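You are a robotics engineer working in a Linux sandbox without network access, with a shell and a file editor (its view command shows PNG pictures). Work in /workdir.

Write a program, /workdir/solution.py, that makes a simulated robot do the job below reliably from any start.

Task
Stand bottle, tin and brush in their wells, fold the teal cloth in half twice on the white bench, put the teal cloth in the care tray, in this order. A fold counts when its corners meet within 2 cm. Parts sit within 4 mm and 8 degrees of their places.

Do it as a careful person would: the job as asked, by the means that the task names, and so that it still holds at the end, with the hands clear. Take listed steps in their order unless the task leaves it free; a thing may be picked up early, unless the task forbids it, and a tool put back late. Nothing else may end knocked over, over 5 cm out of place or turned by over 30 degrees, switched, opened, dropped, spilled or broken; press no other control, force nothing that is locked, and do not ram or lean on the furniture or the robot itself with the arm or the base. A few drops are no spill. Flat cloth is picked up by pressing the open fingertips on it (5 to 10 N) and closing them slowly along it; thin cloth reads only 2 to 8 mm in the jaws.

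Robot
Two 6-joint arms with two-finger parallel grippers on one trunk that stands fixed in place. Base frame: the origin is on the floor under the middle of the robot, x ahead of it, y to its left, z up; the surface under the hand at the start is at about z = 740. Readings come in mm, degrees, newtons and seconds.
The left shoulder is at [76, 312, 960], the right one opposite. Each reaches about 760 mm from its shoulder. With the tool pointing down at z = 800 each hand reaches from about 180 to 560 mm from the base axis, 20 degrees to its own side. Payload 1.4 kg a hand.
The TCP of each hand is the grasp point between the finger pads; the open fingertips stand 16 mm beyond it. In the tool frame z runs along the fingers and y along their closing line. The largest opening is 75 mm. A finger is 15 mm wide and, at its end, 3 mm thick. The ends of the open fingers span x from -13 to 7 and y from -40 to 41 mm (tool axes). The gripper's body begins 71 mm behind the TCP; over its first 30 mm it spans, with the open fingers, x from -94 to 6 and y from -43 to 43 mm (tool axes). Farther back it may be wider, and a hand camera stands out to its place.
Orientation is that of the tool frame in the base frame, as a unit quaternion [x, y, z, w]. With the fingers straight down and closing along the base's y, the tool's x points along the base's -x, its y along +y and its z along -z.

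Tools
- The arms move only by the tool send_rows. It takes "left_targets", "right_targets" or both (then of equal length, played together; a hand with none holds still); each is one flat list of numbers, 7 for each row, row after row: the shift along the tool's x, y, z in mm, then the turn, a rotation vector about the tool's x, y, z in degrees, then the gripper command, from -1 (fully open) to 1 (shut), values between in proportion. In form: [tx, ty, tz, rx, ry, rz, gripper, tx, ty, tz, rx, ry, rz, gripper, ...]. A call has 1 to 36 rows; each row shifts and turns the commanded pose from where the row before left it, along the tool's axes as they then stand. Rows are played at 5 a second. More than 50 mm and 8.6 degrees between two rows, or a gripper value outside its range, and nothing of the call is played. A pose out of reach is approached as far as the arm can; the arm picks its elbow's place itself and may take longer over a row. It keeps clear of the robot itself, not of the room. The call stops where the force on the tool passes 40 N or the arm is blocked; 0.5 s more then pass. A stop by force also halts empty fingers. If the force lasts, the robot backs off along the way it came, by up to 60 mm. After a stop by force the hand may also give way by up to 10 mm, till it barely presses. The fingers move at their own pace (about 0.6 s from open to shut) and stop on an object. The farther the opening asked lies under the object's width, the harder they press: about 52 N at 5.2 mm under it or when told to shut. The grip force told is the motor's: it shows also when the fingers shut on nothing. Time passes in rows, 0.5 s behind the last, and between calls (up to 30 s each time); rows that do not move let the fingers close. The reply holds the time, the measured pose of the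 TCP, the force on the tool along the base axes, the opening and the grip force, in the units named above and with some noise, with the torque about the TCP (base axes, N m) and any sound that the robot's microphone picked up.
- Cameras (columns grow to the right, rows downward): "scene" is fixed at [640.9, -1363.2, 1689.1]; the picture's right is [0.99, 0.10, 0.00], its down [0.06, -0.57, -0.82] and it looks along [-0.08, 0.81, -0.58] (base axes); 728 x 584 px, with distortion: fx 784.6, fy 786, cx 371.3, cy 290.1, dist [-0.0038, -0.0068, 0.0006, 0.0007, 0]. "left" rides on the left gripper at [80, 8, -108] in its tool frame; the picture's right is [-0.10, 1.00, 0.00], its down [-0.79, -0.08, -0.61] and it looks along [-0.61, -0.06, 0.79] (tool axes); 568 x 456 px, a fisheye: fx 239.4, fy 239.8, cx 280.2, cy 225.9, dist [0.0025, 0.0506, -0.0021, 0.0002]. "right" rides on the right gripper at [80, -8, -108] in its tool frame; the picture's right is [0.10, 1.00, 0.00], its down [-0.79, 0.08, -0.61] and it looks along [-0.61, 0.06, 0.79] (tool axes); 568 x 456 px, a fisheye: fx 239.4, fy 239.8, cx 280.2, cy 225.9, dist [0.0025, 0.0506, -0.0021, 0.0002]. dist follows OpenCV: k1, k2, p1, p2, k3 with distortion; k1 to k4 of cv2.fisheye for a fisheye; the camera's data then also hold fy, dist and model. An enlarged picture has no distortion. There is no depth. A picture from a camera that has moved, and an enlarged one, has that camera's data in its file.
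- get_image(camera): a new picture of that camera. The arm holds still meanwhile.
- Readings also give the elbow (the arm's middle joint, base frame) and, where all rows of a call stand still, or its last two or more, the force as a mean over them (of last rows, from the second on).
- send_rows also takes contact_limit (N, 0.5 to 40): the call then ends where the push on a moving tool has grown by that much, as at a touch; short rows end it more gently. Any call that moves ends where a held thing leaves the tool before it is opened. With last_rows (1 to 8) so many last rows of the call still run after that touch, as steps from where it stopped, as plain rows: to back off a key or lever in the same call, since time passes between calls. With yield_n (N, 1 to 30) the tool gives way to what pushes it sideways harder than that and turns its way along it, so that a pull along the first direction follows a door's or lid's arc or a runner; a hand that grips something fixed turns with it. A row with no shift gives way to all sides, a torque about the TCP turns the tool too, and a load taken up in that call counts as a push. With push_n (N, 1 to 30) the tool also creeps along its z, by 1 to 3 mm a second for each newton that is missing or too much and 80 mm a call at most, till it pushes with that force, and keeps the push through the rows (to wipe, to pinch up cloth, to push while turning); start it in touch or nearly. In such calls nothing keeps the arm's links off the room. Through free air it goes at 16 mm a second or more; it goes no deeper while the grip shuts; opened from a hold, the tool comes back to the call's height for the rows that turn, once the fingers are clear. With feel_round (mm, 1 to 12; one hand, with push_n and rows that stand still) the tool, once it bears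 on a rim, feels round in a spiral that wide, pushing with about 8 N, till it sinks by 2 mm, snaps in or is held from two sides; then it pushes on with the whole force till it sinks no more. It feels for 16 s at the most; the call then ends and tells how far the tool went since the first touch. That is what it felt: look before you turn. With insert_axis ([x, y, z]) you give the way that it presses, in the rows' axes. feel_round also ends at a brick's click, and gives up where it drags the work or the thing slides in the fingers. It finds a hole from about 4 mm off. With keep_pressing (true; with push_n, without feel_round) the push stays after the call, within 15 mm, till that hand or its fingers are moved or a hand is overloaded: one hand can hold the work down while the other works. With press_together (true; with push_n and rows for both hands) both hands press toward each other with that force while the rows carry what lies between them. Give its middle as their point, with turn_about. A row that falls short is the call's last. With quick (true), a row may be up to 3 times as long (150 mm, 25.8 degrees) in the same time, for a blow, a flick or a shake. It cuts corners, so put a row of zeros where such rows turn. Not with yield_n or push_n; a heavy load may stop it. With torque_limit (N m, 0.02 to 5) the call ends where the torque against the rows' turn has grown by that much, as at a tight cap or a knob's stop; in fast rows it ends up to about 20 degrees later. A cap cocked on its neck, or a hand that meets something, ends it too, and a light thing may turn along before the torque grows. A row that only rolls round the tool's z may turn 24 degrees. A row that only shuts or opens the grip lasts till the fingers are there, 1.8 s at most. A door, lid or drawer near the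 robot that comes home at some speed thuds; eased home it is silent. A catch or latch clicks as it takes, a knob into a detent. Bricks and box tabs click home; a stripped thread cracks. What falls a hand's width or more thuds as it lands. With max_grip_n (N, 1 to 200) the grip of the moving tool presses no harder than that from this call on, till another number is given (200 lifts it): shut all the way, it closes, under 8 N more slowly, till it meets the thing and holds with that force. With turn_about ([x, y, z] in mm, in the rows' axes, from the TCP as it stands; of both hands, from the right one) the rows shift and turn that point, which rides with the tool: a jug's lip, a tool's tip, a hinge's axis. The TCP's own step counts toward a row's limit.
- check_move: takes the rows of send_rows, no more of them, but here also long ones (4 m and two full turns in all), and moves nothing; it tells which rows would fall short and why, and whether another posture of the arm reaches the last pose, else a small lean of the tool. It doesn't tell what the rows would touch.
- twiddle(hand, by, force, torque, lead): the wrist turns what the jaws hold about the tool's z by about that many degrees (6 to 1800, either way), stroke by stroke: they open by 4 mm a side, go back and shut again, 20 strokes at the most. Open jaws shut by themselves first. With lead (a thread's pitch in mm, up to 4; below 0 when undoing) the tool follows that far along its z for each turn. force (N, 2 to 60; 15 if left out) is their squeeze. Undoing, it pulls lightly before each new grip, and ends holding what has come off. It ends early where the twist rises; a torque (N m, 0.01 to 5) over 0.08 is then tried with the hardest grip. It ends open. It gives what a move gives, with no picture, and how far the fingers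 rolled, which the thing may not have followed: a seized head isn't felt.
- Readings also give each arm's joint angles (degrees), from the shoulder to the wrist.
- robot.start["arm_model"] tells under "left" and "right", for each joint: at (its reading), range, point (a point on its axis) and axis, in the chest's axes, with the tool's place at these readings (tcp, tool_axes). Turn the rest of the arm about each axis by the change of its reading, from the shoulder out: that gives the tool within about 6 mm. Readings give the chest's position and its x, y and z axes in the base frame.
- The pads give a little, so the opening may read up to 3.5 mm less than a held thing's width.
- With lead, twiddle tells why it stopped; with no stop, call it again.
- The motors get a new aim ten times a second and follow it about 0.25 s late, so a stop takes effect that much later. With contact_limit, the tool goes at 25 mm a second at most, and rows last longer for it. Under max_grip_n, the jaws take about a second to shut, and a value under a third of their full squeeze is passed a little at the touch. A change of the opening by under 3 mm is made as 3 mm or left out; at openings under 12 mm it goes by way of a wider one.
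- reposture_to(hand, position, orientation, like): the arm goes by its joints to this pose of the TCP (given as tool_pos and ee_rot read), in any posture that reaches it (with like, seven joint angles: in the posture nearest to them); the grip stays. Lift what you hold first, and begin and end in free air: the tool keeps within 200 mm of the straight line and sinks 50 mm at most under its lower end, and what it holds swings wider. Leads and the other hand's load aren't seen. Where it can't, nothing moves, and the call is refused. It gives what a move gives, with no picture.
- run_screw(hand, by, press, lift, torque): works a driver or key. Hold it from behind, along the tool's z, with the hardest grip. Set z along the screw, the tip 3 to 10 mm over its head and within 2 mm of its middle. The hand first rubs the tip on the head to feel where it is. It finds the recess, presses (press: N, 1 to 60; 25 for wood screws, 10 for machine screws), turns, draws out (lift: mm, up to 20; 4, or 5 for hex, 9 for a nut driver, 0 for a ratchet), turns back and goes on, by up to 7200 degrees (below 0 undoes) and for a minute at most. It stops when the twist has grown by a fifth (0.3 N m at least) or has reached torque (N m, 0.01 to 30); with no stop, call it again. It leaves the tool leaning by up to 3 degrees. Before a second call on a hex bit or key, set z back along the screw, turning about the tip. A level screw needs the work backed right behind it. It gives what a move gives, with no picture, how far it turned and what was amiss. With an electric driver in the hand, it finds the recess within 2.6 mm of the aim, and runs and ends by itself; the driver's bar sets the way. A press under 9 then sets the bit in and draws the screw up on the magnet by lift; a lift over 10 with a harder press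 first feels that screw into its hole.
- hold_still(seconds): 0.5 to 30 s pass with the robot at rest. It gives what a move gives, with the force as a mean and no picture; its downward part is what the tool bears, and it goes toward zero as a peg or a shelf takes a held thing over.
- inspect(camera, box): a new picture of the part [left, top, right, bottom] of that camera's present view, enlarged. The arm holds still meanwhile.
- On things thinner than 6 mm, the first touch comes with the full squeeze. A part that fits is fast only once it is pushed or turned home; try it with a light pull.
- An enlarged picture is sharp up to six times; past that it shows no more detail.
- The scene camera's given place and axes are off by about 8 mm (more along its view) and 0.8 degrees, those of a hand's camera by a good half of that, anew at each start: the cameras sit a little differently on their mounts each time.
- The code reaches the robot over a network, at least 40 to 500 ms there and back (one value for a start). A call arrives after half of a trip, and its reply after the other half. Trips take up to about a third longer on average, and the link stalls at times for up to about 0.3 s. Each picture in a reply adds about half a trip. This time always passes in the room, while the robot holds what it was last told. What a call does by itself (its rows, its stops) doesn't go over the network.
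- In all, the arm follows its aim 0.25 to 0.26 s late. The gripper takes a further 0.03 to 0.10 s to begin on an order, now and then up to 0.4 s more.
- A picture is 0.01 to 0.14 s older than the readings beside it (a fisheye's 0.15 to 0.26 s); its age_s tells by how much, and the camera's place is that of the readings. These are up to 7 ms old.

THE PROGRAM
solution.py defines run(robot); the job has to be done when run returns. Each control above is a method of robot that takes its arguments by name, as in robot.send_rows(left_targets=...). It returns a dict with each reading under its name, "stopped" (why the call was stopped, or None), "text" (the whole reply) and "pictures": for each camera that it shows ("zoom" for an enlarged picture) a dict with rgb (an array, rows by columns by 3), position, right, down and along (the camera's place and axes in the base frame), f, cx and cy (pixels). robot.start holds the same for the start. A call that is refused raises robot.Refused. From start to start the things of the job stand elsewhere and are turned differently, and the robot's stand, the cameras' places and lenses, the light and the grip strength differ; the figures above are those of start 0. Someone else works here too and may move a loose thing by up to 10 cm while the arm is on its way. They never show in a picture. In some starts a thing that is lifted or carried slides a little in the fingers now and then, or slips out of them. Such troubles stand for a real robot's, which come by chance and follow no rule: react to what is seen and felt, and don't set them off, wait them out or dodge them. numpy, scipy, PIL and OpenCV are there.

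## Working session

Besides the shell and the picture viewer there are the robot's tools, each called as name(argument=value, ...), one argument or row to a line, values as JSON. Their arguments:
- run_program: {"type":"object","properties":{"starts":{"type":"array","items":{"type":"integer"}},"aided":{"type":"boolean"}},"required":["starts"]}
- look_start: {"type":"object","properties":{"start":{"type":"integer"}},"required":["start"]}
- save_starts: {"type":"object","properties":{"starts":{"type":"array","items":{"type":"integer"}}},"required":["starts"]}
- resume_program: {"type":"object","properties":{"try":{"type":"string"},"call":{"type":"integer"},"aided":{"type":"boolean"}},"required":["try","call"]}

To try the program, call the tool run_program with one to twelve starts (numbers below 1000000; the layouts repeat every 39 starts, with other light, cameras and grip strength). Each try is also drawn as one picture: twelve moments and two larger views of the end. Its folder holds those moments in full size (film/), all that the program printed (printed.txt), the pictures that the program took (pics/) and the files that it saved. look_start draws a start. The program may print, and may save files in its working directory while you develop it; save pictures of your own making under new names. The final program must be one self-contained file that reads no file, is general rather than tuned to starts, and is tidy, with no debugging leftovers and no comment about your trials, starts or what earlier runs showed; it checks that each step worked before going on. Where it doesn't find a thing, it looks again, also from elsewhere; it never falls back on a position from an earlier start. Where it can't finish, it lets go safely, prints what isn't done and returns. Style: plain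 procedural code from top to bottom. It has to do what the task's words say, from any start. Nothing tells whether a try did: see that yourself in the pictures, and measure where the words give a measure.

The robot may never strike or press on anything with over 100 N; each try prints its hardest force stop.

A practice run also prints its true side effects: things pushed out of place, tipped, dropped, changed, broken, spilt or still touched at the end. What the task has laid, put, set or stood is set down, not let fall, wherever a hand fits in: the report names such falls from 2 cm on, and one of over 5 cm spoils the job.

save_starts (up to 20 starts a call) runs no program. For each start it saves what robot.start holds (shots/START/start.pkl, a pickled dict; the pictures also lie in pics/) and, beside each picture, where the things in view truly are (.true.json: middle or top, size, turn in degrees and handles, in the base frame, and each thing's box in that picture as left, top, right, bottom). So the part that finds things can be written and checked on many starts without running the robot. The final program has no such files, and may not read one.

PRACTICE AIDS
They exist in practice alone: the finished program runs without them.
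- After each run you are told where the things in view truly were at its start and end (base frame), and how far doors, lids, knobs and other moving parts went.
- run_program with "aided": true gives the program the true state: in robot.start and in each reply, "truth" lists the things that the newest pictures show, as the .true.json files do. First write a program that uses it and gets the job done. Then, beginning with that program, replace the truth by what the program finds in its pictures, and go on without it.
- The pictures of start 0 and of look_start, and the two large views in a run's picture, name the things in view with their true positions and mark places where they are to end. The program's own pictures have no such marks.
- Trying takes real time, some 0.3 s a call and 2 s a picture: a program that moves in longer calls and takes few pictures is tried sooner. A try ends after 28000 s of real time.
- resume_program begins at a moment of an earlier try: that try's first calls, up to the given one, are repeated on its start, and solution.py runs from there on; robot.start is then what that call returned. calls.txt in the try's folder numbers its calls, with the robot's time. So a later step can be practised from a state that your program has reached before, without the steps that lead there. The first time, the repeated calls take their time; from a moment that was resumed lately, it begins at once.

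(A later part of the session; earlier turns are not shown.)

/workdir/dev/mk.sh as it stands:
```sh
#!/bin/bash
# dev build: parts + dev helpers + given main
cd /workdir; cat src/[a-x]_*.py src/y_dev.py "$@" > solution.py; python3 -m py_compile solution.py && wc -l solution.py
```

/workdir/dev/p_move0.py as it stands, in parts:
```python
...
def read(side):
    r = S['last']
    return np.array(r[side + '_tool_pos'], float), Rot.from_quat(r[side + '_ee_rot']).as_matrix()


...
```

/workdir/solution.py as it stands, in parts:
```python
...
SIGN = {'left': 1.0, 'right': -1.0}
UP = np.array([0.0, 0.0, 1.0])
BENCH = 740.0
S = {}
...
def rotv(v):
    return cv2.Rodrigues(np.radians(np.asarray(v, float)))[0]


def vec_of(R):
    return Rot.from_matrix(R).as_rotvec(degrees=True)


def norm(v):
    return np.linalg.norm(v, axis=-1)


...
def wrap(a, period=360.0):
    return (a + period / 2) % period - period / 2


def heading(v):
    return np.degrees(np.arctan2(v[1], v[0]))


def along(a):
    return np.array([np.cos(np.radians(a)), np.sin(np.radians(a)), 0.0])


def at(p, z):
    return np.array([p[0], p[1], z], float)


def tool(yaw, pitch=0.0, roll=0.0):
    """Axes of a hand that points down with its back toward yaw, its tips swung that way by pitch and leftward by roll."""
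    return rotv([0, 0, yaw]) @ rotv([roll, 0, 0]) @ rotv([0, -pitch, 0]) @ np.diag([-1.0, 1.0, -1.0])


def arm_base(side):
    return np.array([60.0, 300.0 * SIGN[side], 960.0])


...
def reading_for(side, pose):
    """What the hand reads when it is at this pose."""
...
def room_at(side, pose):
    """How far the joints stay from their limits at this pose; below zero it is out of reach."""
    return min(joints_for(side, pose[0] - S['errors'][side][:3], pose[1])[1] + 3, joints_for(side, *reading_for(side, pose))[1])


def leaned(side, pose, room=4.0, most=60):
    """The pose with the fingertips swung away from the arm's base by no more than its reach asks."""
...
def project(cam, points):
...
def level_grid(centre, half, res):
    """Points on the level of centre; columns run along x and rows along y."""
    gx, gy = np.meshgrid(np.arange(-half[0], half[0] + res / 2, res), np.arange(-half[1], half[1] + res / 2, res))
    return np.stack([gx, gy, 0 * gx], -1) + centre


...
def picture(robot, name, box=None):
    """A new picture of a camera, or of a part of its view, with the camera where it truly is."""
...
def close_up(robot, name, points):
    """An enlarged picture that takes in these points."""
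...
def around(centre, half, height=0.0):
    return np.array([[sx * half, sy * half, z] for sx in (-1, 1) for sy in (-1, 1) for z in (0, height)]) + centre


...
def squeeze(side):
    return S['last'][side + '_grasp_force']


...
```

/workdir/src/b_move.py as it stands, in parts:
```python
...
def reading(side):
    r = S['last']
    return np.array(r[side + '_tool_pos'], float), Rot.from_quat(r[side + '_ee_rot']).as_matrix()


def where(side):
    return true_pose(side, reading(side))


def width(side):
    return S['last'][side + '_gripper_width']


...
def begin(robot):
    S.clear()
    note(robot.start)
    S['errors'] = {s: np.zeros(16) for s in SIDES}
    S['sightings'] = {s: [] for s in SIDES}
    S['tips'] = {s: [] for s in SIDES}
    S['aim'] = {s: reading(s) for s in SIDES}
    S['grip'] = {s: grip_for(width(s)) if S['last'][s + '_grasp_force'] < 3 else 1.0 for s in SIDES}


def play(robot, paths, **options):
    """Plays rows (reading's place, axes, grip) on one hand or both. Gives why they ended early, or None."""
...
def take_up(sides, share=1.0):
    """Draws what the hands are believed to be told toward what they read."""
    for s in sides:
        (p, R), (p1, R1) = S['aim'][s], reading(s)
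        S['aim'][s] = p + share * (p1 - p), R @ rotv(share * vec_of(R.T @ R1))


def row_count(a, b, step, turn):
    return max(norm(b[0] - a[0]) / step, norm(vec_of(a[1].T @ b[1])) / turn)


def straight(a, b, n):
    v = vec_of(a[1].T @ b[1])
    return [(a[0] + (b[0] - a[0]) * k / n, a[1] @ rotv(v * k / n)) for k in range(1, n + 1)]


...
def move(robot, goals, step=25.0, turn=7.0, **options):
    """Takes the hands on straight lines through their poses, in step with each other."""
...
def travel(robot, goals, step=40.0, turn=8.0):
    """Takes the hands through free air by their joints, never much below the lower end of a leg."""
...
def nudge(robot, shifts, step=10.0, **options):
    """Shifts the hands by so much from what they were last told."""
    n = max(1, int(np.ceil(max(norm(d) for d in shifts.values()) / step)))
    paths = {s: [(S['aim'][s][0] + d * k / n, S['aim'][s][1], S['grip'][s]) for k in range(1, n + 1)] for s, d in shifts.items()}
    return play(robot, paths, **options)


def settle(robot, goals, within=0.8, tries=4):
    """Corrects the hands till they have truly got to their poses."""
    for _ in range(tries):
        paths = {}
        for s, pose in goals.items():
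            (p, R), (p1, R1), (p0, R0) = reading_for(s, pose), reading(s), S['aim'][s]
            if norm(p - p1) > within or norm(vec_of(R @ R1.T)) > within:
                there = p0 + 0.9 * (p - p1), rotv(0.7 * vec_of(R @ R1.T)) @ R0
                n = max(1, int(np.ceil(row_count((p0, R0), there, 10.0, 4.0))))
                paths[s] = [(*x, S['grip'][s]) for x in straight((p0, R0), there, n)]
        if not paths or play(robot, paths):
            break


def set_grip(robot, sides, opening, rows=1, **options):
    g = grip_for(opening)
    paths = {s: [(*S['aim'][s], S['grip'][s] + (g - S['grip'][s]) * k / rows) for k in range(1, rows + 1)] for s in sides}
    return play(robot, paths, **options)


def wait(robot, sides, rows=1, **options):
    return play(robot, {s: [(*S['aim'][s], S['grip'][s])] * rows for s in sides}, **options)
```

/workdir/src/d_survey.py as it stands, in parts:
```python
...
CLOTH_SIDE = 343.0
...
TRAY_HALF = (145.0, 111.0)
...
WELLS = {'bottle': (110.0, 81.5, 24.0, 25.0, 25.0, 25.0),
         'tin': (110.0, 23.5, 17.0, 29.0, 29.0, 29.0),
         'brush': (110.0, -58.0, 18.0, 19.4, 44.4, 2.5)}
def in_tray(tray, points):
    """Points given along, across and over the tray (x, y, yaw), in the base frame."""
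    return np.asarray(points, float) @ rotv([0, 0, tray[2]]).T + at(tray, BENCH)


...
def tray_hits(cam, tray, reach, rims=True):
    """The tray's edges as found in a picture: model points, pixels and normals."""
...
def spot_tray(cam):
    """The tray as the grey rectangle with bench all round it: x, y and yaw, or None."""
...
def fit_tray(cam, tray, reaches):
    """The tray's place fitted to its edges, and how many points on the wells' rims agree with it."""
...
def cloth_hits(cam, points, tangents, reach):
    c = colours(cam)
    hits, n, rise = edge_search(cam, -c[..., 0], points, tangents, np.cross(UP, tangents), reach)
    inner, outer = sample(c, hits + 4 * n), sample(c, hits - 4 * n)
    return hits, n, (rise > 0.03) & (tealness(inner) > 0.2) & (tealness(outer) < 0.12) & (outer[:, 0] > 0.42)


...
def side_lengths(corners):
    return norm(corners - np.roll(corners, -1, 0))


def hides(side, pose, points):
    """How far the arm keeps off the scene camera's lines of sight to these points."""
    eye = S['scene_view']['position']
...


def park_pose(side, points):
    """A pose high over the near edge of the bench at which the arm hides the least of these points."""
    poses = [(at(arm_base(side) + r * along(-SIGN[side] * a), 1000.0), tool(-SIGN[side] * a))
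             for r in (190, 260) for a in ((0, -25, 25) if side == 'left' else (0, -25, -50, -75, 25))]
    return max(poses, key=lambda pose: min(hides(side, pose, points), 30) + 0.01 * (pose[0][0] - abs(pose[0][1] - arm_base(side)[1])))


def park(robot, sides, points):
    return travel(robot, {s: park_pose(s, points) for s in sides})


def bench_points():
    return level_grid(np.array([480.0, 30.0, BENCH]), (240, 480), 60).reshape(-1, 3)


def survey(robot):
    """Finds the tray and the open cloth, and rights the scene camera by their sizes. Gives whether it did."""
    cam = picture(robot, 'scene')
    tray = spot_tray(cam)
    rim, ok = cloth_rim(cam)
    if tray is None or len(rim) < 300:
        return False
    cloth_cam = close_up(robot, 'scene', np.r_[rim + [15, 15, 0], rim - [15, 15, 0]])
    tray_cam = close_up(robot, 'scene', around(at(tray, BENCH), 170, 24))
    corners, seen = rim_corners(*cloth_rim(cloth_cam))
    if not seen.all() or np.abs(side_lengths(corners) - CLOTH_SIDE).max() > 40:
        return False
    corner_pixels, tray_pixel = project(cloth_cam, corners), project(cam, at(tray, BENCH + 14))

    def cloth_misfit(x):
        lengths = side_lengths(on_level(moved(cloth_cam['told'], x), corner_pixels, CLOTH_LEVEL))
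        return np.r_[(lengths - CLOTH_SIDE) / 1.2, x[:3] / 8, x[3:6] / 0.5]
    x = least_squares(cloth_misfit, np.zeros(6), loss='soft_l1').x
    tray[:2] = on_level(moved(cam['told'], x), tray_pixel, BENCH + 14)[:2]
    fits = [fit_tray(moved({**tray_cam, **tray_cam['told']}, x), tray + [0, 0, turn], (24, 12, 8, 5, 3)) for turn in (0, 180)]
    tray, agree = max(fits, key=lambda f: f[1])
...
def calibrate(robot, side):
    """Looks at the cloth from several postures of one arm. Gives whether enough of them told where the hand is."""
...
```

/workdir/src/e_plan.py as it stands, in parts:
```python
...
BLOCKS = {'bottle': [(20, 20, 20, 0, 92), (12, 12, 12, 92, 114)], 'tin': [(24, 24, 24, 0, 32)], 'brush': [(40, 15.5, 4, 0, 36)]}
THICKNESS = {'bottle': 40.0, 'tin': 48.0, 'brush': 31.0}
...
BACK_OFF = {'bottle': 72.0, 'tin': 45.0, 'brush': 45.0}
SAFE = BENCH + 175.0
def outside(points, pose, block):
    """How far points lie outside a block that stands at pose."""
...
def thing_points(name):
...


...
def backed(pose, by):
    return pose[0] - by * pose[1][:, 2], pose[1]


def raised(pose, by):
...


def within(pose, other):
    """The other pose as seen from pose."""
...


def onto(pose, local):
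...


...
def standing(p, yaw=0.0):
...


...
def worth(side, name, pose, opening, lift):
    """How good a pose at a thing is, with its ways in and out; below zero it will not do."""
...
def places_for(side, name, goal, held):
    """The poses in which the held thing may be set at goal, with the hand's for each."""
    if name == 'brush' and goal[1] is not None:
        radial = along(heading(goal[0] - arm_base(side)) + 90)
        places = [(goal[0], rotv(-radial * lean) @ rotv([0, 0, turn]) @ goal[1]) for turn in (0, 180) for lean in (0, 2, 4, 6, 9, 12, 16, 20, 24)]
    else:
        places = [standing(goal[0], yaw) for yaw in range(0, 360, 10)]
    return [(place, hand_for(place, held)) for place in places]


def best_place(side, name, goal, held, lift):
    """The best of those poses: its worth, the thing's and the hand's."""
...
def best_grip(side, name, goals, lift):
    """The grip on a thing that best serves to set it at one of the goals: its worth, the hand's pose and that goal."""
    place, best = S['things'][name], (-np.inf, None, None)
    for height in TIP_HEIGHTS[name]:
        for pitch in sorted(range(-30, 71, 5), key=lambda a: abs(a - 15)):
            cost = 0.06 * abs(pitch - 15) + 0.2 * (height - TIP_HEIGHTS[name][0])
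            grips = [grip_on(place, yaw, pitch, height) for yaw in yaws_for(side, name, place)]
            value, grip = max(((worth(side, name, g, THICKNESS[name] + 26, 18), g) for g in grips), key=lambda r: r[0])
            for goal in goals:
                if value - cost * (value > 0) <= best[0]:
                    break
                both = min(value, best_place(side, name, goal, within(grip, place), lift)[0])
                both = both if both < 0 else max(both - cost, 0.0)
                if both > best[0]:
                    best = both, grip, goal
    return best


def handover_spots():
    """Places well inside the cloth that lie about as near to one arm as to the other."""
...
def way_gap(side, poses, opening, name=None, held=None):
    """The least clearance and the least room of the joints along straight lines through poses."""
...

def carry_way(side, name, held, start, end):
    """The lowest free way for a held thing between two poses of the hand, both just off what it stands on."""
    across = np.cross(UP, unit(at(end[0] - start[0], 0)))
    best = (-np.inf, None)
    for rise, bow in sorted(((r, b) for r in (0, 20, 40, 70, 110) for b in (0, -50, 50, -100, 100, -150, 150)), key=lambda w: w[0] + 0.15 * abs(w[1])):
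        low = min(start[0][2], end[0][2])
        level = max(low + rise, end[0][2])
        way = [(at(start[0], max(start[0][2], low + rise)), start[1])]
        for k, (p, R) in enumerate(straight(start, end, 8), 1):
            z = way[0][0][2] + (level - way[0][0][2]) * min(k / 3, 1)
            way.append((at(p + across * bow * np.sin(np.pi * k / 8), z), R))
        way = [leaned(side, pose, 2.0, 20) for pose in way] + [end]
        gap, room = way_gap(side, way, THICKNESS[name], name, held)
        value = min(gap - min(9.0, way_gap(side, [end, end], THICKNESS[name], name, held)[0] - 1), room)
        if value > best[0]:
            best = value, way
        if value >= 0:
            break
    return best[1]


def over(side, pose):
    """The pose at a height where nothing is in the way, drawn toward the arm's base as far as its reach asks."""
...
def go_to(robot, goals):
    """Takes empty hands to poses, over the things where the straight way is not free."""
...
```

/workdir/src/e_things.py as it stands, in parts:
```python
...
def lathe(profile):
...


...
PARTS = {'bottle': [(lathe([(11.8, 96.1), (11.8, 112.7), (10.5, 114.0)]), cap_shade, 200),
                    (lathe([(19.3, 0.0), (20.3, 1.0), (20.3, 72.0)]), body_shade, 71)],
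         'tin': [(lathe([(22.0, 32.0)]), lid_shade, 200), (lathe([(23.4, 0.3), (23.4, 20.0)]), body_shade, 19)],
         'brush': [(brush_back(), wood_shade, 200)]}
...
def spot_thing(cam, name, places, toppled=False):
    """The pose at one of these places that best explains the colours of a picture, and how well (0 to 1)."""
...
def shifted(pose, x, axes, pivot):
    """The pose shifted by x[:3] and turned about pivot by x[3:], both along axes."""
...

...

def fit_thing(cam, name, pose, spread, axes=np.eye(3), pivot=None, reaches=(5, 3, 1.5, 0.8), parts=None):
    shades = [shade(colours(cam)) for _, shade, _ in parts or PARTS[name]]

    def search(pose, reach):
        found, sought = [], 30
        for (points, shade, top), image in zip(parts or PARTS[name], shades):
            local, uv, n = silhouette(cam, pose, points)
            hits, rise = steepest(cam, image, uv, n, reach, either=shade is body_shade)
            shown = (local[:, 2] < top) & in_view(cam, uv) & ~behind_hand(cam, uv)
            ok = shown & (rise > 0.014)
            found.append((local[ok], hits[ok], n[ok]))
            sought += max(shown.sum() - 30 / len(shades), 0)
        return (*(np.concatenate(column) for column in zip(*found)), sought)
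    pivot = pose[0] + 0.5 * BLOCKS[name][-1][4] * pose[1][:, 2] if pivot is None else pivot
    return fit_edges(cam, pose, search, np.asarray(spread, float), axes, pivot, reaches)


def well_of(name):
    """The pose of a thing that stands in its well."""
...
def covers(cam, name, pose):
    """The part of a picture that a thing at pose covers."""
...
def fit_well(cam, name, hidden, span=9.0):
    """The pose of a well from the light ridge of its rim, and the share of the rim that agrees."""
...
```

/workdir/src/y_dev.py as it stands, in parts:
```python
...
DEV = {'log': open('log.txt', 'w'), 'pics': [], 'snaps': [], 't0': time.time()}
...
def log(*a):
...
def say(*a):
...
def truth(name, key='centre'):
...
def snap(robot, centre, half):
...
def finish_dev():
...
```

```bash
cd /workdir && python3 - <<'E'
s=open('src/e_things.py').read()
s=s.replace("lathe([(23.4, 0.3), (23.4, 20.0)])","lathe([(23.2, 0.7), (23.2, 20.0)])")
s=s.replace("reaches=(5, 3, 1.5, 0.8), parts=None):","reaches=(5, 3, 1.5, 0.8)):").replace("in parts or PARTS[name]]","in PARTS[name]]").replace("zip(parts or PARTS[name], shades)","zip(PARTS[name], shades)")
open('src/e_things.py','w').write(s)

s=open('src/b_move.py').read()
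a=s.index('def settle('); b=s.index('def set_grip(')
s=s[:a]+'''def correct(robot, goals, gain=1.0, step=10.0):
    """Tells the hands to go as far as they truly are from their poses."""
    paths = {}
    for s, pose in goals.items():
        (p, R), (p1, R1), here = reading_for(s, pose), reading(s), S['aim'][s]
        there = here[0] + gain * (p - p1), rotv(gain * vec_of(R @ R1.T)) @ here[1]
        paths[s] = [(*x, S['grip'][s]) for x in straight(here, there, 1 + int(row_count(here, there, step, 4.0)))]
    return play(robot, paths)


def settle(robot, goals, within=0.8, tries=4):
    """Corrects the hands till they have truly got to their poses."""
    for _ in range(tries):
        off = {s: pose for s, pose in goals.items() if row_count(where(s), pose, within, within) > 1}
        if not off or correct(robot, off, 0.85):
            break


'''+s[b:]
open('src/b_move.py','w').write(s)

s=open('src/e_plan.py').read()
s=s.replace("places = [(goal[0], rotv(-radial * lean) @ rotv([0, 0, turn]) @ goal[1]) for turn in (0, 180) for lean in (0, 2, 4, 6, 9, 12, 16, 20, 24)]",
"""turns = [rotv(-radial * lean) @ rotv([0, 0, turn]) @ goal[1] for turn in (0, 180) for lean in (0, 2, 4, 6, 9, 12, 16, 20, 24)]
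        places = [(goal[0] + np.abs(R[2, :2]) @ [36, 13] * UP, R) for R in turns]""")
s=s.replace("def carry_way(side, name, held, start, end):\n    \"\"\"The lowest free way for a held thing between two poses of the hand, both just off what it stands on.\"\"\"",
"def carry_way(side, name, held, start, end, sag):\n    \"\"\"The lowest free way for a held thing between two poses of the hand, raised by the sag of the loaded arm.\"\"\"")
s=s.replace("""        way = [leaned(side, pose, 2.0, 20) for pose in way] + [end]
        gap, room = way_gap(side, way, THICKNESS[name], name, held)
""","""        way = [leaned(side, raised(pose, sag), 1.0, 24) for pose in way + [end]]
        gap = way_gap(side, [raised(pose, -sag) for pose in way], THICKNESS[name], name, held)[0]
        room = min(room_at(side, pose) for pose in way)
""")
s=s.replace("value, grip = max(((worth(side, name, g, THICKNESS[name] + 26, 18), g)","value, grip = max(((worth(side, name, g, THICKNESS[name] + 26, 18), g)")
open('src/e_plan.py','w').write(s)

s=open('src/d_survey.py').read()
s=s.replace('''def park_pose(side, points):
    """A pose high over the near edge of the bench at which the arm hides the least of these points."""''','''def park_pose(side, points, rank=0):
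    """A pose high over the near edge of the bench at which the arm hides the least of these points, or the next best."""''')
s=s.replace("    return max(poses, key=lambda pose: min(hides(side, pose, points), 30) + 0.01 * (pose[0][0] - abs(pose[0][1] - arm_base(side)[1])))",
"    poses.sort(key=lambda pose: 0.01 * (abs(pose[0][1] - arm_base(side)[1]) - pose[0][0]) - min(hides(side, pose, points), 30))\n    return poses[rank]")
s=s.replace("""    if not seen.all() or np.abs(side_lengths(corners) - CLOTH_SIDE).max() > 40:
        return False
""","""    whole = seen & np.roll(seen, -1)
    if not whole.any() or np.abs(side_lengths(corners) - CLOTH_SIDE).max() > 50:
        return False
""")
s=s.replace("return np.r_[(lengths - CLOTH_SIDE) / 1.2, x[:3] / 8, x[3:6] / 0.5]","return np.r_[whole * (lengths - CLOTH_SIDE) / 1.2, x[:3] / 8, x[3:6] / 0.5]")
s=s.replace('''def park(robot, sides, points):
    return travel(robot, {s: park_pose(s, points) for s in sides})


def bench_points():
    return level_grid(np.array([480.0, 30.0, BENCH]), (240, 480), 60).reshape(-1, 3)
''','''def bench_points(half=(240, 480), step=60.0):
    return level_grid(np.array([520.0, 30.0, BENCH]), half, step).reshape(-1, 3)


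def park(robot, sides, points=None, rank=0):
    poses = {s: park_pose(s, bench_points() if points is None else points, rank) for s in sides}
    ways = {s: [over(s, where(s)), pose] if where(s)[0][2] < SAFE - 15 else [pose] for s, pose in poses.items()
            if row_count(where(s), pose, 20.0, 10.0) > 1}
    if ways:
        travel(robot, ways)
''')
s+='''

def find_tray(robot):
    """Finds the tray anew in the scene camera's view. Gives whether it did."""
    for rank in range(3):
        park(robot, SIDES, around(at(S['tray'], BENCH), 130), rank)
        guess = S['tray']
        if rank:
            guess = spot_tray(picture(robot, 'scene'))
            if guess is None:
                continue
            guess[2] = S['tray'][2] + wrap(guess[2] - S['tray'][2], 180)
        cam = close_up(robot, 'scene', around(at(guess, BENCH), 180, 24))
        tray = fit_tray(cam, guess, (24, 12, 8, 5, 3) if rank else (12, 8, 5, 3))[0]
        local, hits, n, rim = tray_hits(cam, tray, 3)
        fits = np.abs(np.sum((project(cam, in_tray(tray, local)) - hits) * n, 1)) < 1.5
        log('find_tray', rank, tray, np.sum(fits & ~rim), np.sum(fits & rim))  #DEV
        if np.sum(fits) > 70:
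            S['tray'] = tray
            return True
    return False


def cloth_in_place(robot):
    """Whether the cloth's outline still lies where the survey saw it."""
    points, tangents = S['outline']
    return cloth_hits(close_up(robot, 'scene', points), points, tangents, 3)[2].mean() > 0.6


def get_bearings(robot):
    """Surveys the bench and fits the errors of both arms. Gives whether it did."""
    picture(robot, 'scene')
    for rank in range(4):
        park(robot, SIDES, rank=rank)
        if survey(robot):
            S['sightings'] = {s: [] for s in SIDES}
            told = []
            for side in SIDES:
                told.append(calibrate(robot, side))
                park(robot, [side], rank=rank)
            if all(told) and cloth_in_place(robot):
                return True
    return False
'''
open('src/d_survey.py','w').write(s)
s=open('src/b_move.py').read()
s=s.replace("    S['tips'] = {s: [] for s in SIDES}\n","    S['tips'] = {s: [] for s in SIDES}\n    S['things'], S['seated'] = {}, []\n")
open('src/b_move.py','w').write(s)
E
cat > src/e_wells.py <<'E'


# ---------------------------------------------------------------- standing the things in their wells

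# How far a thing may be from where it is thought to be: on a level top, in the fingers, and anywhere.
ON_LEVEL = (6, 6, 1.5, 1.5, 1.5, 8)
IN_HAND = (5, 1, 5, 1.5, 8, 1.5)
ANYHOW = (10, 10, 8, 8, 8, 10)


def zoom_on(robot, camera, name, pose, margin=8.0):
    points = thing_points(name) @ pose[1].T + pose[0]
    return close_up(robot, camera, np.concatenate([points + margin * d for d in np.r_[np.eye(3), -np.eye(3)]]))


def refit(robot, camera, name, pose):
    """The pose of a thing that lies free, fitted in an enlarged picture; None where it is not there."""
    cam = zoom_on(robot, camera, name, pose, 14.0)
    fits = [fit_thing(cam, name, pose, ON_LEVEL, reaches=(7, 4, 2, 1))]
    if fits[0][1] < 0.75:
        fits.append(fit_thing(cam, name, pose, ANYHOW, reaches=(12, 7, 4, 2, 1)))
    pose, agree = max(fits, key=lambda f: f[1])
    log_fit('free', name, pose, [f[1] for f in fits])  #DEV
    return pose if agree > 0.55 else None


def find_thing(robot, name):
    """Looks for a thing all over the bench, with the scene camera and then from the hands. Gives whether it found it."""
    views = [('scene', None)] + [(s, leaned(s, (at(arm_base(s) + r * along(a * SIGN[s]), BENCH + 205), tool(a * SIGN[s] + turn))))
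                                 for s in SIDES for r, a, turn in ((260, 0, 0), (430, 10, 0), (430, -25, 40), (300, -50, 0))]
    for camera, pose in views:
        park(robot, [s for s in SIDES if s != camera])
        if pose:
            travel(robot, {camera: pose})
            wait(robot, [camera])
        cam = picture(robot, camera)
        for toppled in (False, True) if name == 'bottle' else (False,):
            guess, score = spot_thing(cam, name, bench_points((480, 720), 3.0), toppled)
            log('spot', name, camera, toppled, None if guess is None else guess[0], score)  #DEV
            found = refit(robot, camera, name, guess) if score > 0.6 else None
            if found:
                S['things'][name] = found
                return True
    S['things'].pop(name, None)
    return False


def look_round(robot, side, name):
    """Looks whether the loose things are still in their places. Gives the pose of the one named, or None."""
    cam, found = picture(robot, side), None
    for other, pose in S['things'].items():
        if other not in S['seated'] and pose[1][2, 2] > 0.9:
            guess, score = spot_thing(cam, other, level_grid(pose[0], (130, 130), 2.5).reshape(-1, 3))
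            log('round', other, None if guess is None else guess[0] - pose[0], score)  #DEV
            if score > 0.8 and norm(guess[0] - pose[0]) > 7:
                S['things'][other] = guess
    found = refit(robot, side, name, S['things'][name])
    if found:
        S['things'][name] = found
    return found


def shift_with(grip, name, old, new):
    """The hand's pose after a thing has turned out to lie at new instead of old."""
    axis = 0 if name == 'brush' else 2
    turn = wrap(heading(new[1][:, axis]) - heading(old[1][:, axis]), 180) if abs(old[1][2, axis]) < 0.5 else 0.0
    middles = [pose[0] + pose[1][:, 2] * BLOCKS[name][-1][4] / 2 for pose in (old, new)]
    return middles[1] + rotv([0, 0, turn]) @ (grip[0] - middles[0]), rotv([0, 0, turn]) @ grip[1]


def holds(side, name):
    return abs(width(side) - THICKNESS[name] + 1) < 6 and squeeze(side) > 15


def seen_in_hand(robot, side, name, held):
    """The pose of a held thing in the hand, with the picture that shows it."""
    hand = where(side)
    pose = onto(hand, held)
    cam = zoom_on(robot, side, name, pose)
    fits = [fit_thing(cam, name, pose, IN_HAND, hand[1], hand[0] + 8 * hand[1][:, 2])]
    if fits[0][1] < 0.7:
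        cam = zoom_on(robot, side, name, pose, 25.0)
        fits += [fit_thing(cam, name, shifted(pose, np.array([0, 0, 0, 0, turn, 0.0]), hand[1], hand[0] + 8 * hand[1][:, 2]), 2 * np.array(IN_HAND),
                           hand[1], hand[0] + 8 * hand[1][:, 2], (12, 7, 4, 2, 1)) for turn in (0, -12, 12)]
    pose, agree = max(fits, key=lambda f: f[1])
    log_fit('held', name, pose, [f[1] for f in fits], within(held, within(hand, pose)))  #DEV
    return within(hand, pose) if agree > 0.5 else held


def back_off(robot, side, name):
    take_up([side], 0.5)
    move(robot, {side: backed(where(side), BACK_OFF[name])}, step=12)


def pick(robot, side, name, grip):
    """Takes hold of a thing, looking at it on the way there. Gives its pose in the hand, or None."""
    planned = S['things'][name]
    set_grip(robot, [side], 75)
    for back in (None, BACK_OFF[name], 0.0):
        aim = shift_with(grip, name, planned, S['things'][name])
        if back is None:
            go_to(robot, {side: over(side, backed(aim, BACK_OFF[name]))})
        elif back:
            go_to(robot, {side: backed(aim, back)})
        elif any(correct(robot, {side: backed(aim, by)}, step=12.0) for by in (14.0, 1.0)):
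            return back_off(robot, side, name)
        wait(robot, [side])
        found = refit(robot, side, name, S['things'][name]) if back == 0 else look_round(robot, side, name)
        if back == 0 and not found:
            return back_off(robot, side, name)
        if back and not found or found and row_count(aim, shift_with(grip, name, planned, found), 12.0, 8.0) > 1:
            return back_off(robot, side, name) if back == 0 else None
    settle(robot, {side: shift_with(grip, name, planned, found)}, 1.3, 2)
    held = within(where(side), found)
    set_grip(robot, [side], 0)
    if not holds(side, name):
        wait(robot, [side], 2)
    if not holds(side, name):
        set_grip(robot, [side], 75, 2)
        return back_off(robot, side, name)
    middle = held[0] + held[1][:, 2] * BLOCKS[name][-1][4] / 2
    return held[0] - [0, middle[1], 0], held[1]


def hoist(robot, side, pose):
    """Lifts a loaded hand to pose, leaning it where the reach asks. Gives how far the arm sags."""
    for _ in range(3):
        sag = max((S['aim'][side][0] - reading(side)[0])[2], 0.0)
        move(robot, {side: leaned(side, raised(pose, sag), 1.0, 24)}, step=8)
        if where(side)[0][2] > pose[0][2] - 5:
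            break
    return max((S['aim'][side][0] - reading(side)[0])[2], 0.0)


def bring(robot, side, name, held, goal, lift):
    """Carries a held thing to lift over goal. Gives its pose in the hand, or None where it is lost."""
    foot = onto(where(side), held)[0]
    on_tray = outside(foot, standing(at(S['tray'], BENCH), S['tray'][2]), (*TRAY_HALF, 12, 0, 99)) < 45
    start = raised(where(side), max(BENCH + (34 if on_tray else 22) - foot[2], 0.0))
    sag = hoist(robot, side, start)
    if not holds(side, name):
        return None
    held = seen_in_hand(robot, side, name, held)
    end = raised(best_place(side, name, goal, held, lift)[2], lift)
    move(robot, {side: carry_way(side, name, held, start, end, sag)}, step=22)
    if holds(side, name):
        correct(robot, {side: leaned(side, end, 3.0, 10)})
    return held if holds(side, name) else None


def lower(robot, side, pose, heights):
    """Lets a loaded hand down onto pose by steps, righting it on the way, till what it holds stands."""
    for height in heights:
        correct(robot, {side: raised(pose, height)}, step=6.0)
    nudge(robot, {side: -(where(side)[0][2] - pose[0][2] + 4) * UP}, step=3.5)
    return where(side)[0][2] - pose[0][2]


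def release(robot, side, name):
    """Lets what the hand stands on bear the load, opens and draws back."""
    here, there = S['aim'][side], raised(reading(side), -1.5)
    rows = straight(here, there, 1 + int(row_count(here, there, 5.0, 2.0)))
    play(robot, {side: [(*pose, S['grip'][side]) for pose in rows]})
    set_grip(robot, [side], THICKNESS[name] + 14, 2)
    back_off(robot, side, name)


def set_down(robot, side, name, held, goal):
    """Stands a held thing at a free place."""
    held = bring(robot, side, name, held, goal, 22)
    if held:
        held = seen_in_hand(robot, side, name, held)
        _, place, pose = best_place(side, name, goal, held, 22)
        lower(robot, side, pose, (12, 4))
        S['things'][name] = onto(where(side), held)
        S['things'][name] = standing(at(S['things'][name][0], goal[0][2]), heading(S['things'][name][1][:, 0]))
        release(robot, side, name)
    return held is not None


def seat(robot, name, held):
    """Stands the thing in the right hand in its well. Gives whether the hand knows where it has left it."""
    side, depth = 'right', WELLS[name][2] - 4
    for attempt in range(4):
        held = bring(robot, side, name, held, well_of(name), 34) if attempt == 0 else held
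        if attempt and holds(side, name):
            hoist(robot, side, raised(pose, 34))
        if not holds(side, name):
            return False
        picture(robot, side)
        held = seen_in_hand(robot, side, name, held)
        cam = close_up(robot, side, np.r_[around(well_of(name)[0], 42, 20), thing_points(name) @ well_of(name)[1].T * 1.3 + well_of(name)[0] * [1, 1, 1]])
        well, agree = fit_well(cam, name, covers(cam, name, onto(where(side), held)))
        log_fit('well', name, well, [agree], within(well_of(name), well))  #DEV
        if agree < 0.6:
            break
        well = standing(well[0], heading(well[1][:, 0]))
        _, place, pose = min(((0, *option) for option in places_for(side, name, well, held)),
                             key=lambda o: row_count(where(side), raised(o[2], 34), 10.0, 1.0))
        pose = pose[0] + (1.5 * along(120 * attempt) if attempt else 0), pose[1]
        short = lower(robot, side, pose, (26, depth + 5, depth + 1.5))
        if 3 < short < depth - 4:
            nudge(robot, {side: -8 * UP}, step=2.0)
        log('short', short, where(side)[0] - pose[0])  #DEV
        if holds(side, name) and short < depth - 4:
            release(robot, side, name)
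            found = refit(robot, side, name, well)
            if found:
                S['things'][name] = found
                off = within(well, found)
                log('seated?', off[0], vec_of(off[1]))  #DEV
                if norm(off[0][:2]) < 3.8 and abs(off[0][2]) < 5 and off[1][2, 2] > np.cos(np.radians(5)):
                    S['seated'].append(name)
            return found is not None
    return holds(side, name) and set_down(robot, side, name, held, handover_spots()[0])


def stand_in_well(robot, name):
    """Takes a thing to its well, by way of the cloth where the right hand doesn't reach it. Gives whether it is there."""
    known = name in S['things']
    for _ in range(9):
        if not known and not find_thing(robot, name):
            break
        side = 'right'
        value, grip, goal = best_grip(side, name, [well_of(name)], 34)
        if value < 2 and S['things'][name][0][1] > S['corners'][:, 1].mean() + 40:
            side = 'left'
            value, grip, goal = best_grip(side, name, handover_spots(), 22)
        log('PLAN', name, side, value, S['things'][name][0], goal[0])  #DEV
        park(robot, [s for s in SIDES if s != side])
        planned = S['things'][name]
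        held = pick(robot, side, name, grip)
        if not held:
            known = norm(S['things'][name][0] - planned[0]) > 5
        elif side == 'left':
            known = set_down(robot, side, name, held, goal)
        else:
            known = seat(robot, name, held)
            if name in S['seated']:
                return True
            find_tray(robot)
    return False
E
cat >> src/y_dev.py <<'E'


NAMES = {'bottle': 'polish bottle', 'tin': 'wax tin', 'brush': 'upholstery brush'}


def log_fit(kind, name, pose, agree, change=None):
    t = truth(NAMES[name]) if kind != 'well' else None
    mid = pose[0] + pose[1][:, 2] * BLOCKS[name][-1][4] / 2
    DEV['pics'][-1][2]['tag'] = (kind, name, pose)
    log('  FIT', kind, name, np.round(agree, 2).tolist(), 'foot', pose[0], 'tilt', np.degrees(pose[1][:2, 2]), '' if change is None else f'change {change[0]} {vec_of(change[1])}',
        '' if not t else f"true {t['centre']} tilt {t['tilt']} err {mid - t['centre']}")
E
cat > dev/m10.py <<'E'


def run(robot):
    try:
        begin(robot)
        assert get_bearings(robot)
        for name in WELLS:
            find_thing(robot, name)
        for name in WELLS:
            say(name, stand_in_well(robot, name), S['last']['t'])
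        park(robot, SIDES)
        find_tray(robot)
        snap(robot, at(S['tray'], BENCH), 170)
    finally:
        finish_dev()
E
dev/mk.sh dev/m10.py; python3 -m pyflakes solution.py 2>/dev/null | head
```

```text
1744 solution.py
```

```bash
cd /workdir && python3 - <<'E'
s=open('src/e_wells.py').read()
s=s.replace("    known = name in S['things']\n    for _ in range(9):\n        if not known and not find_thing(robot, name):\n            break\n",
"    known, handed = name in S['things'], False\n    for _ in range(9):\n        if not known and not find_thing(robot, name):\n            break\n        handed &= known\n")
s=s.replace("if value < 2 and S['things'][name][0][1] > S['corners'][:, 1].mean() + 40:","if value < 2 and not handed and S['things'][name][0][1] > S['corners'][:, 1].min():")
s=s.replace("            known = norm(S['things'][name][0] - planned[0]) > 5\n","            known, handed = norm(S['things'][name][0] - planned[0]) > 5, False\n")
s=s.replace("            known = set_down(robot, side, name, held, goal)\n        else:","            known = handed = set_down(robot, side, name, held, goal)\n        else:")
open('src/e_wells.py','w').write(s)
E
dev/mk.sh dev/m10.py
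```

```text
1745 solution.py
```

run_program(
  starts=[1,20,13,38,5,7],
  aided=true,
)

```text
start 1: the program ran to its end; ended at 319 s after 281 calls; force stops 0; side effects: none; picture: runs/019_start1/film.png
truly, at the start (base frame, mm): polish bottle middle [296.0, 257.0, 797.0], turned -176.0 degrees; wax tin middle [392.0, 289.0, 756.0], turned 0.0 degrees; upholstery brush middle [310.0, 366.0, 758.0], turned -129.0 degrees; teal cloth middle [371.0, -19.0, 741.0], its own corners [[184.0, 148.0, 741.0], [207.0, -195.0, 741.0], [549.0, -179.0, 741.0], [526.0, 164.0, 741.0]], 100% lying open; white bench top [495.0, -15.0, 740.0], turned -90.0 degrees; care tray top [311.0, -325.0, 744.0], turned -90.0 degrees; care tray middle [345.0, -325.0, 752.0], turned -90.0 degrees
truly, at the end (base frame, mm): polish bottle middle [296.0, 257.0, 797.0], turned -176.0 degrees; wax tin middle [455.0, -302.0, 760.0], turned -118.0 degrees; upholstery brush middle [455.0, -385.0, 762.0], turned 90.0 degrees; teal cloth middle [371.0, -19.0, 741.0], its own corners [[184.0, 148.0, 741.0], [207.0, -195.0, 741.0], [549.0, -179.0, 741.0], [526.0, 164.0, 741.0]], 100% lying open; white bench top [495.0, -15.0, 740.0], turned -90.0 degrees; care tray top [311.0, -325.0, 744.0], turned -90.0 degrees; care tray middle [345.0, -325.0, 752.0], turned -90.0 degrees
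bottle False 201.8
tin True 241.1
brush True 314.4

start 20: the program ran to its end; ended at 334 s after 318 calls; force stops 2, the hardest at 40 N; side effects: none; picture: runs/019_start20/film.png
truly, at the start (base frame, mm): polish bottle middle [772.0, 242.0, 797.0], turned 103.0 degrees; wax tin middle [569.0, 413.0, 756.0], turned 44.0 degrees; upholstery brush middle [495.0, 292.0, 758.0], turned 69.0 degrees; teal cloth middle [529.0, 42.0, 741.0], its own corners [[342.0, 208.0, 741.0], [366.0, -135.0, 741.0], [707.0, -117.0, 741.0], [683.0, 225.0, 741.0]], 100% lying open; white bench top [645.0, 35.0, 740.0], turned -90.0 degrees; care tray top [461.0, -275.0, 744.0], turned -90.0 degrees; care tray middle [495.0, -275.0, 752.0], turned -90.0 degrees
truly, at the end (base frame, mm): polish bottle middle [606.0, -194.0, 801.0], turned 40.0 degrees; wax tin middle [607.0, -250.0, 760.0], turned 28.0 degrees; upholstery brush middle [603.0, -331.0, 762.0], turned 91.0 degrees; teal cloth middle [529.0, 42.0, 741.0], its own corners [[342.0, 208.0, 741.0], [366.0, -135.0, 741.0], [707.0, -117.0, 741.0], [683.0, 225.0, 741.0]], 100% lying open; white bench top [645.0, 35.0, 740.0], turned -90.0 degrees; care tray top [461.0, -275.0, 744.0], turned -90.0 degrees; care tray middle [495.0, -275.0, 752.0], turned -90.0 degrees
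bottle True 115.2
tin True 220.6
brush False 329.1

start 13: the program ran to its end; ended at 360 s after 308 calls; force stops 0; side effects: none; picture: runs/019_start13/film.png
truly, at the start (base frame, mm): polish bottle middle [408.0, 389.0, 797.0], turned 58.0 degrees; wax tin middle [569.0, 365.0, 756.0], turned 34.0 degrees; upholstery brush middle [701.0, 131.0, 758.0], turned 0.0 degrees; teal cloth middle [433.0, -13.0, 741.0], its own corners [[236.0, 141.0, 741.0], [281.0, -200.0, 741.0], [621.0, -161.0, 741.0], [575.0, 180.0, 741.0]], 100% lying open; white bench top [545.0, -15.0, 740.0], turned -90.0 degrees; care tray top [361.0, -325.0, 744.0], turned -90.0 degrees; care tray middle [395.0, -325.0, 752.0], turned -90.0 degrees
truly, at the end (base frame, mm): polish bottle middle [504.0, -244.0, 801.0], turned -36.0 degrees; wax tin middle [506.0, -303.0, 760.0], turned 18.0 degrees; upholstery brush middle [505.0, -385.0, 762.0], turned -90.0 degrees; teal cloth middle [433.0, -13.0, 741.0], its own corners [[236.0, 141.0, 741.0], [281.0, -200.0, 741.0], [621.0, -161.0, 741.0], [575.0, 180.0, 741.0]], 100% lying open; white bench top [545.0, -15.0, 740.0], turned -90.0 degrees; care tray top [361.0, -325.0, 744.0], turned -90.0 degrees; care tray middle [395.0, -325.0, 752.0], turned -90.0 degrees
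bottle True 158.5
tin True 272.4
brush True 353.6

start 38: the program ran to its end; ended at 275 s after 214 calls; force stops 0; side effects: none; picture: runs/019_start38/film.png
truly, at the start (base frame, mm): polish bottle middle [377.0, 232.0, 797.0], turned -61.0 degrees; wax tin middle [712.0, 150.0, 756.0], turned 19.0 degrees; upholstery brush middle [538.0, 304.0, 758.0], turned -164.0 degrees; teal cloth middle [458.0, 11.0, 741.0], its own corners [[269.0, 175.0, 741.0], [297.0, -167.0, 741.0], [637.0, -147.0, 741.0], [610.0, 195.0, 741.0]], 100% lying open; white bench top [595.0, -15.0, 740.0], turned -90.0 degrees; care tray top [411.0, -325.0, 744.0], turned -90.0 degrees; care tray middle [445.0, -325.0, 752.0], turned -90.0 degrees
truly, at the end (base frame, mm): polish bottle middle [554.0, -244.0, 801.0], turned -119.0 degrees; wax tin middle [557.0, -303.0, 760.0], turned 20.0 degrees; upholstery brush middle [557.0, -387.0, 762.0], turned 90.0 degrees; teal cloth middle [458.0, 11.0, 741.0], its own corners [[269.0, 175.0, 741.0], [297.0, -167.0, 741.0], [637.0, -147.0, 741.0], [610.0, 195.0, 741.0]], 100% lying open; white bench top [595.0, -15.0, 740.0], turned -90.0 degrees; care tray top [411.0, -325.0, 744.0], turned -90.0 degrees; care tray middle [445.0, -325.0, 752.0], turned -90.0 degrees
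bottle True 96.7
tin True 174.0
brush True 268.6

start 5: the program ran to its end; ended at 348 s after 309 calls; force stops 0; side effects: none; picture: runs/019_start5/film.png
truly, at the start (base frame, mm): polish bottle middle [652.0, 180.0, 797.0], turned -18.0 degrees; wax tin middle [407.0, 175.0, 756.0], turned 32.0 degrees; upholstery brush middle [372.0, 318.0, 758.0], turned -107.0 degrees; teal cloth middle [554.0, -48.0, 741.0], its own corners [[378.0, 130.0, 741.0], [379.0, -213.0, 741.0], [721.0, -219.0, 741.0], [720.0, 124.0, 741.0]], 100% lying open; white bench top [645.0, -65.0, 740.0], turned -90.0 degrees; care tray top [461.0, -375.0, 744.0], turned -90.0 degrees; care tray middle [495.0, -375.0, 752.0], turned -90.0 degrees
truly, at the end (base frame, mm): polish bottle middle [605.0, -295.0, 801.0], turned -88.0 degrees; wax tin middle [604.0, -353.0, 760.0], turned 47.0 degrees; upholstery brush middle [604.0, -436.0, 762.0], turned -92.0 degrees; teal cloth middle [554.0, -48.0, 741.0], its own corners [[378.0, 130.0, 741.0], [379.0, -213.0, 741.0], [721.0, -219.0, 741.0], [720.0, 124.0, 741.0]], 100% lying open; white bench top [645.0, -65.0, 740.0], turned -90.0 degrees; care tray top [460.0, -375.0, 744.0], turned -90.0 degrees; care tray middle [494.0, -375.0, 752.0], turned -90.0 degrees
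bottle True 116.8
tin True 194.3
brush False 341.7

start 7: the program ran to its end; ended at 384 s after 303 calls; force stops 6, the hardest at 40 N; side effects: ck bottle on the floor; picture: runs/019_start7/film.png
truly, at the start (base frame, mm): polish bottle middle [505.0, 324.0, 797.0], turned -9.0 degrees; wax tin middle [633.0, 413.0, 756.0], turned -57.0 degrees; upholstery brush middle [387.0, 293.0, 758.0], turned -1.0 degrees; teal cloth middle [507.0, 35.0, 741.0], its own corners [[310.0, 190.0, 741.0], [355.0, -151.0, 741.0], [694.0, -114.0, 741.0], [650.0, 227.0, 741.0]], 100% lying open; white bench top [645.0, 35.0, 740.0], turned -90.0 degrees; care tray top [461.0, -275.0, 744.0], turned -90.0 degrees; care tray middle [495.0, -275.0, 752.0], turned -90.0 degrees
truly, at the end (base frame, mm): polish bottle middle [-65.0, -289.0, 20.0], turned -89.0 degrees; wax tin middle [619.0, 396.0, 756.0], turned -62.0 degrees; upholstery brush middle [608.0, -337.0, 762.0], turned -90.0 degrees; teal cloth middle [508.0, 34.0, 741.0], its own corners [[311.0, 188.0, 741.0], [356.0, -153.0, 741.0], [695.0, -114.0, 741.0], [650.0, 227.0, 741.0]], 100% lying open; white bench top [645.0, 35.0, 740.0], turned -90.0 degrees; care tray top [461.0, -275.0, 744.0], turned -90.0 degrees; care tray middle [495.0, -275.0, 752.0], turned -90.0 degrees
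bottle False 187.9
tin False 298.9
brush True 379.2
```

```bash
cd /workdir; for s in 1 7; do echo == $s; grep -E "PLAN|FIT|spot|short|seated|round $(: )|force|blocked|stretch|fell|find_tray|survey" runs/019_start$s/log.txt | grep -v "TEXT\|^round" | cut -c1-175 | head -32; done
```

```text
== 1
survey 200 [  -0.     0.    -9.7    0.2    0.3    0.   341.5 -322.5   -0.3] [ 0.  -0.   1.6  0. ]
spot bottle scene False [296.5 264.  740. ] 0.7797127872530643
  FIT free bottle [0.77] foot [295.  264.6 739.8] tilt [ 0.7 -1.1]  true [296.0, 257.0, 797.0] tilt 0 err [-0.3  6.6 -0.2]
spot tin scene False [392.5 294.  740. ] 0.9944705959010375
  FIT free tin [0.92] foot [392.2 292.9 740.1] tilt [ 0.5 -0.2]  true [392.0, 289.0, 756.0] tilt 0 err [0.3 3.9 0.1]
spot brush scene False [314.5 372.  740. ] 0.8731008524641362
  FIT free brush [0.53, 0.67] foot [308.8 368.1 743.2] tilt [7.8 0.2]  true [310.0, 366.0, 758.0] tilt 0 err [1.3 2.2 3. ]
PLAN bottle right 24.592791021508077 [295.  264.6 739.8] [ 451.9 -241.6  744. ]
  FIT free bottle [0.84] foot [293.4 264.4 743.2] tilt [ 0.5 -0.5]  true [296.0, 257.0, 797.0] tilt 0 err [-2.   6.8  3.2]
  FIT free bottle [0.81] foot [293.1 264.3 743.7] tilt [ 0.4 -0.7]  true [296.0, 257.0, 797.0] tilt 0 err [-2.5  6.6  3.7]
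spot bottle scene False [296.5 264.  740. ] 0.7939846641434783
  FIT free bottle [0.78] foot [295.  264.5 739.9] tilt [ 0.7 -1. ]  true [296.0, 257.0, 797.0] tilt 0 err [-0.3  6.4 -0.2]
PLAN bottle right 24.557620433711534 [295.  264.5 739.9] [ 451.9 -241.6  744. ]
  FIT free bottle [0.85] foot [293.1 264.3 743.1] tilt [ 0.5 -0.5]  true [296.0, 257.0, 797.0] tilt 0 err [-2.4  6.8  3.1]
  FIT free bottle [0.8] foot [292.9 264.6 743.9] tilt [ 0.4 -0.6]  true [296.0, 257.0, 797.0] tilt 0 err [-2.7  6.9  3.9]
spot bottle scene False [296.5 264.  740. ] 0.7789973032524503
  FIT free bottle [0.77] foot [295.  264.5 739.8] tilt [ 0.7 -1. ]  true [296.0, 257.0, 797.0] tilt 0 err [-0.3  6.5 -0.2]
PLAN bottle right 24.58830250597398 [295.  264.5 739.8] [ 451.9 -241.6  744. ]
  FIT free bottle [0.83] foot [293.6 264.  743.1] tilt [ 0.5 -0.5]  true [296.0, 257.0, 797.0] tilt 0 err [-1.8  6.5  3.1]
  FIT free bottle [0.8] foot [293.2 264.2 743.9] tilt [ 0.4 -0.7]  true [296.0, 257.0, 797.0] tilt 0 err [-2.4  6.6  3.9]
spot bottle scene False [298. 264. 740.] 0.7621519015595563
  FIT free bottle [0.77] foot [295.  264.5 739.9] tilt [ 0.7 -1. ]  true [296.0, 257.0, 797.0] tilt 0 err [-0.3  6.5 -0.2]
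PLAN bottle right 24.561731280788848 [295.  264.5 739.9] [ 451.9 -241.6  744. ]
  FIT free bottle [0.84] foot [293.6 264.2 743.1] tilt [ 0.5 -0.5]  true [296.0, 257.0, 797.0] tilt 0 err [-1.9  6.7  3.1]
  FIT free bottle [0.82] foot [293.4 264.2 743.9] tilt [ 0.4 -0.7]  true [296.0, 257.0, 797.0] tilt 0 err [-2.2  6.6  3.8]
spot bottle scene False [298. 264. 740.] 0.748067782819941
  FIT free bottle [0.72, 0.73] foot [294.9 265.  739.5] tilt [ 0.7 -1. ]  true [296.0, 257.0, 797.0] tilt 0 err [-0.4  7.  -0.6]
PLAN bottle right 24.4993692285706 [294.9 265.  739.5] [ 451.9 -241.6  744. ]
  FIT free bottle [0.83] foot [293.7 264.4 743.2] tilt [ 0.5 -0.5]  true [296.0, 257.0, 797.0] tilt 0 err [-1.8  6.9  3.2]
  FIT free bottle [0.81] foot [293.9 264.  743.8] tilt [ 0.4 -0.7]  true [296.0, 257.0, 797.0] tilt 0 err [-1.7  6.3  3.8]
spot bottle scene False [295. 264. 740.] 0.7426301750810209
  FIT free bottle [0.78] foot [295.  264.7 739.8] tilt [ 0.7 -1.1]  true [296.0, 257.0, 797.0] tilt 0 err [-0.3  6.7 -0.2]
== 7
survey 200 [  -0.     0.    -6.5   -0.3   -0.2   -0.   490.4 -275.8    0.1] [-0.  -0.   1.4 -0.4]
spot bottle scene False [499. 324. 740.] 0.9239259719925338
  FIT free bottle [0.89] foot [499.  326.8 739.7] tilt [ 0.6 -1.3]  true [505.0, 324.0, 797.0] tilt 0 err [-5.4  1.4 -0.3]
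spot tin scene False [627. 413. 740.] 0.9853977265891495
  FIT free tin [0.94] foot [627.6 412.1 739.9] tilt [ 0.4 -0.2]  true [633.0, 413.0, 756.0] tilt 0 err [-5.3 -0.9 -0.1]
spot brush scene False [382. 291. 740.] 0.999677864074707
  FIT free brush [0.92] foot [382.1 293.4 741. ] tilt [ 0.4 -2.1]  true [387.0, 293.0, 758.0] tilt 0 err [-4.8 -0.3  1. ]
PLAN bottle left 25.149884477474746 [499.  326.8 739.7] [436.7 -80.7 741.5]
  FIT free bottle [0.88] foot [498.9 326.9 738.9] tilt [-0.3 -0. ]  true [505.0, 324.0, 797.0] tilt 0 err [-6.4  2.8 -1.1]
  FIT free bottle [0.88] foot [499.1 326.9 738.5] tilt [-0.2  0. ]  true [505.0, 324.0, 797.0] tilt 0 err [-6.1  2.9 -1.5]
  FIT free bottle [0.9] foot [499.8 326.1 738.5] tilt [-0.3  0. ]  true [505.0, 324.0, 797.0] tilt 0 err [-5.5  2.1 -1.5]
  FIT held bottle [0.8] foot [490.  328.6 762.1] tilt [1.5 0.1] change [-0.2  0.8  0.8] [-0.  -0.1  0.1] true [497.0, 327.0, 819.0] tilt 2 err [-5.5  1.8  0.1]
  FIT held bottle [0.96] foot [434.7 -77.3 761. ] tilt [ 0.6 -0.8] change [0.1 0.4 0.4] [0.  0.  0.2] true [438.0, -77.0, 814.0] tilt 2 err [-2.7 -1.   4. ]
PLAN bottle right 25.162051402977383 [438.7 -84.4 741.5] [ 600.3 -194.2  744. ]
  FIT free bottle [0.95] foot [437.2 -80.9 742.6] tilt [-0.2 -0.2]  true [442.0, -81.0, 798.0] tilt 0 err [-5.  -0.1  1.6]
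  FIT free bottle [0.97] foot [436.8 -80.3 742.5] tilt [-0.3 -0.2]  true [442.0, -81.0, 798.0] tilt 0 err [-5.5  0.5  1.5]
  FIT free bottle [0.98] foot [436.6 -79.8 743. ] tilt [-0.5 -0.4]  true [442.0, -81.0, 798.0] tilt 0 err [-5.9  0.8  2. ]
  FIT held bottle [1.0] foot [429.1 -84.4 762.6] tilt [0.9 0.8] change [-0.8 -0.2  0.1] [-0.1 -0.2  0.1] true [435.0, -84.0, 817.0] tilt 2 err [-5.   0.4  2.6]
find_tray 0 [ 490.4 -275.9    0.1] 66 200
spot bottle scene False [ 685.  -142.5  740. ] 0.3729096163483339
spot bottle scene True [680.5  69.4 760. ] 0.686134345347425
  FIT free bottle [0.19, 0.19] foot [663.2  72.1 759.7] tilt [-11.8  56.1]  true [296.0, -297.0, 950.0] tilt 27 err [ 355.5  424.9 -189.5]
spot bottle left False [316.   61.5 740. ] 0.47594678525943657
spot bottle left True [299.6  -1.5 760. ] 0.9927899403234169
  FIT free bottle [0.14, 0.12] foot [302.2  -4.6 759.8] tilt [ 27.3 -50.4]  true [296.0, -297.0, 950.0] tilt 27 err [  33.3  242.3 -189.6]
spot bottle left False [499. 237. 740.] 0.2578199835139489
spot bottle left True [442.4 247.5 760. ] 0.5349103459889252
spot bottle left False [358.4  21.  740. ] 0.2933782435830461
spot bottle left True [343.4 217.5 760. ] 0.5325017870467602
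spot bottle left False [286. 162. 740.] 0.6437955020830844
  FIT free bottle [0.12, 0.16] foot [280.9 175.8 742.8] tilt [ 5.6 -8.6]  true [296.0, -297.0, 950.0] tilt 27 err [  -9.6  464.3 -151.1]
spot bottle left True [494. 206. 760.] 0.6864901029241317
```

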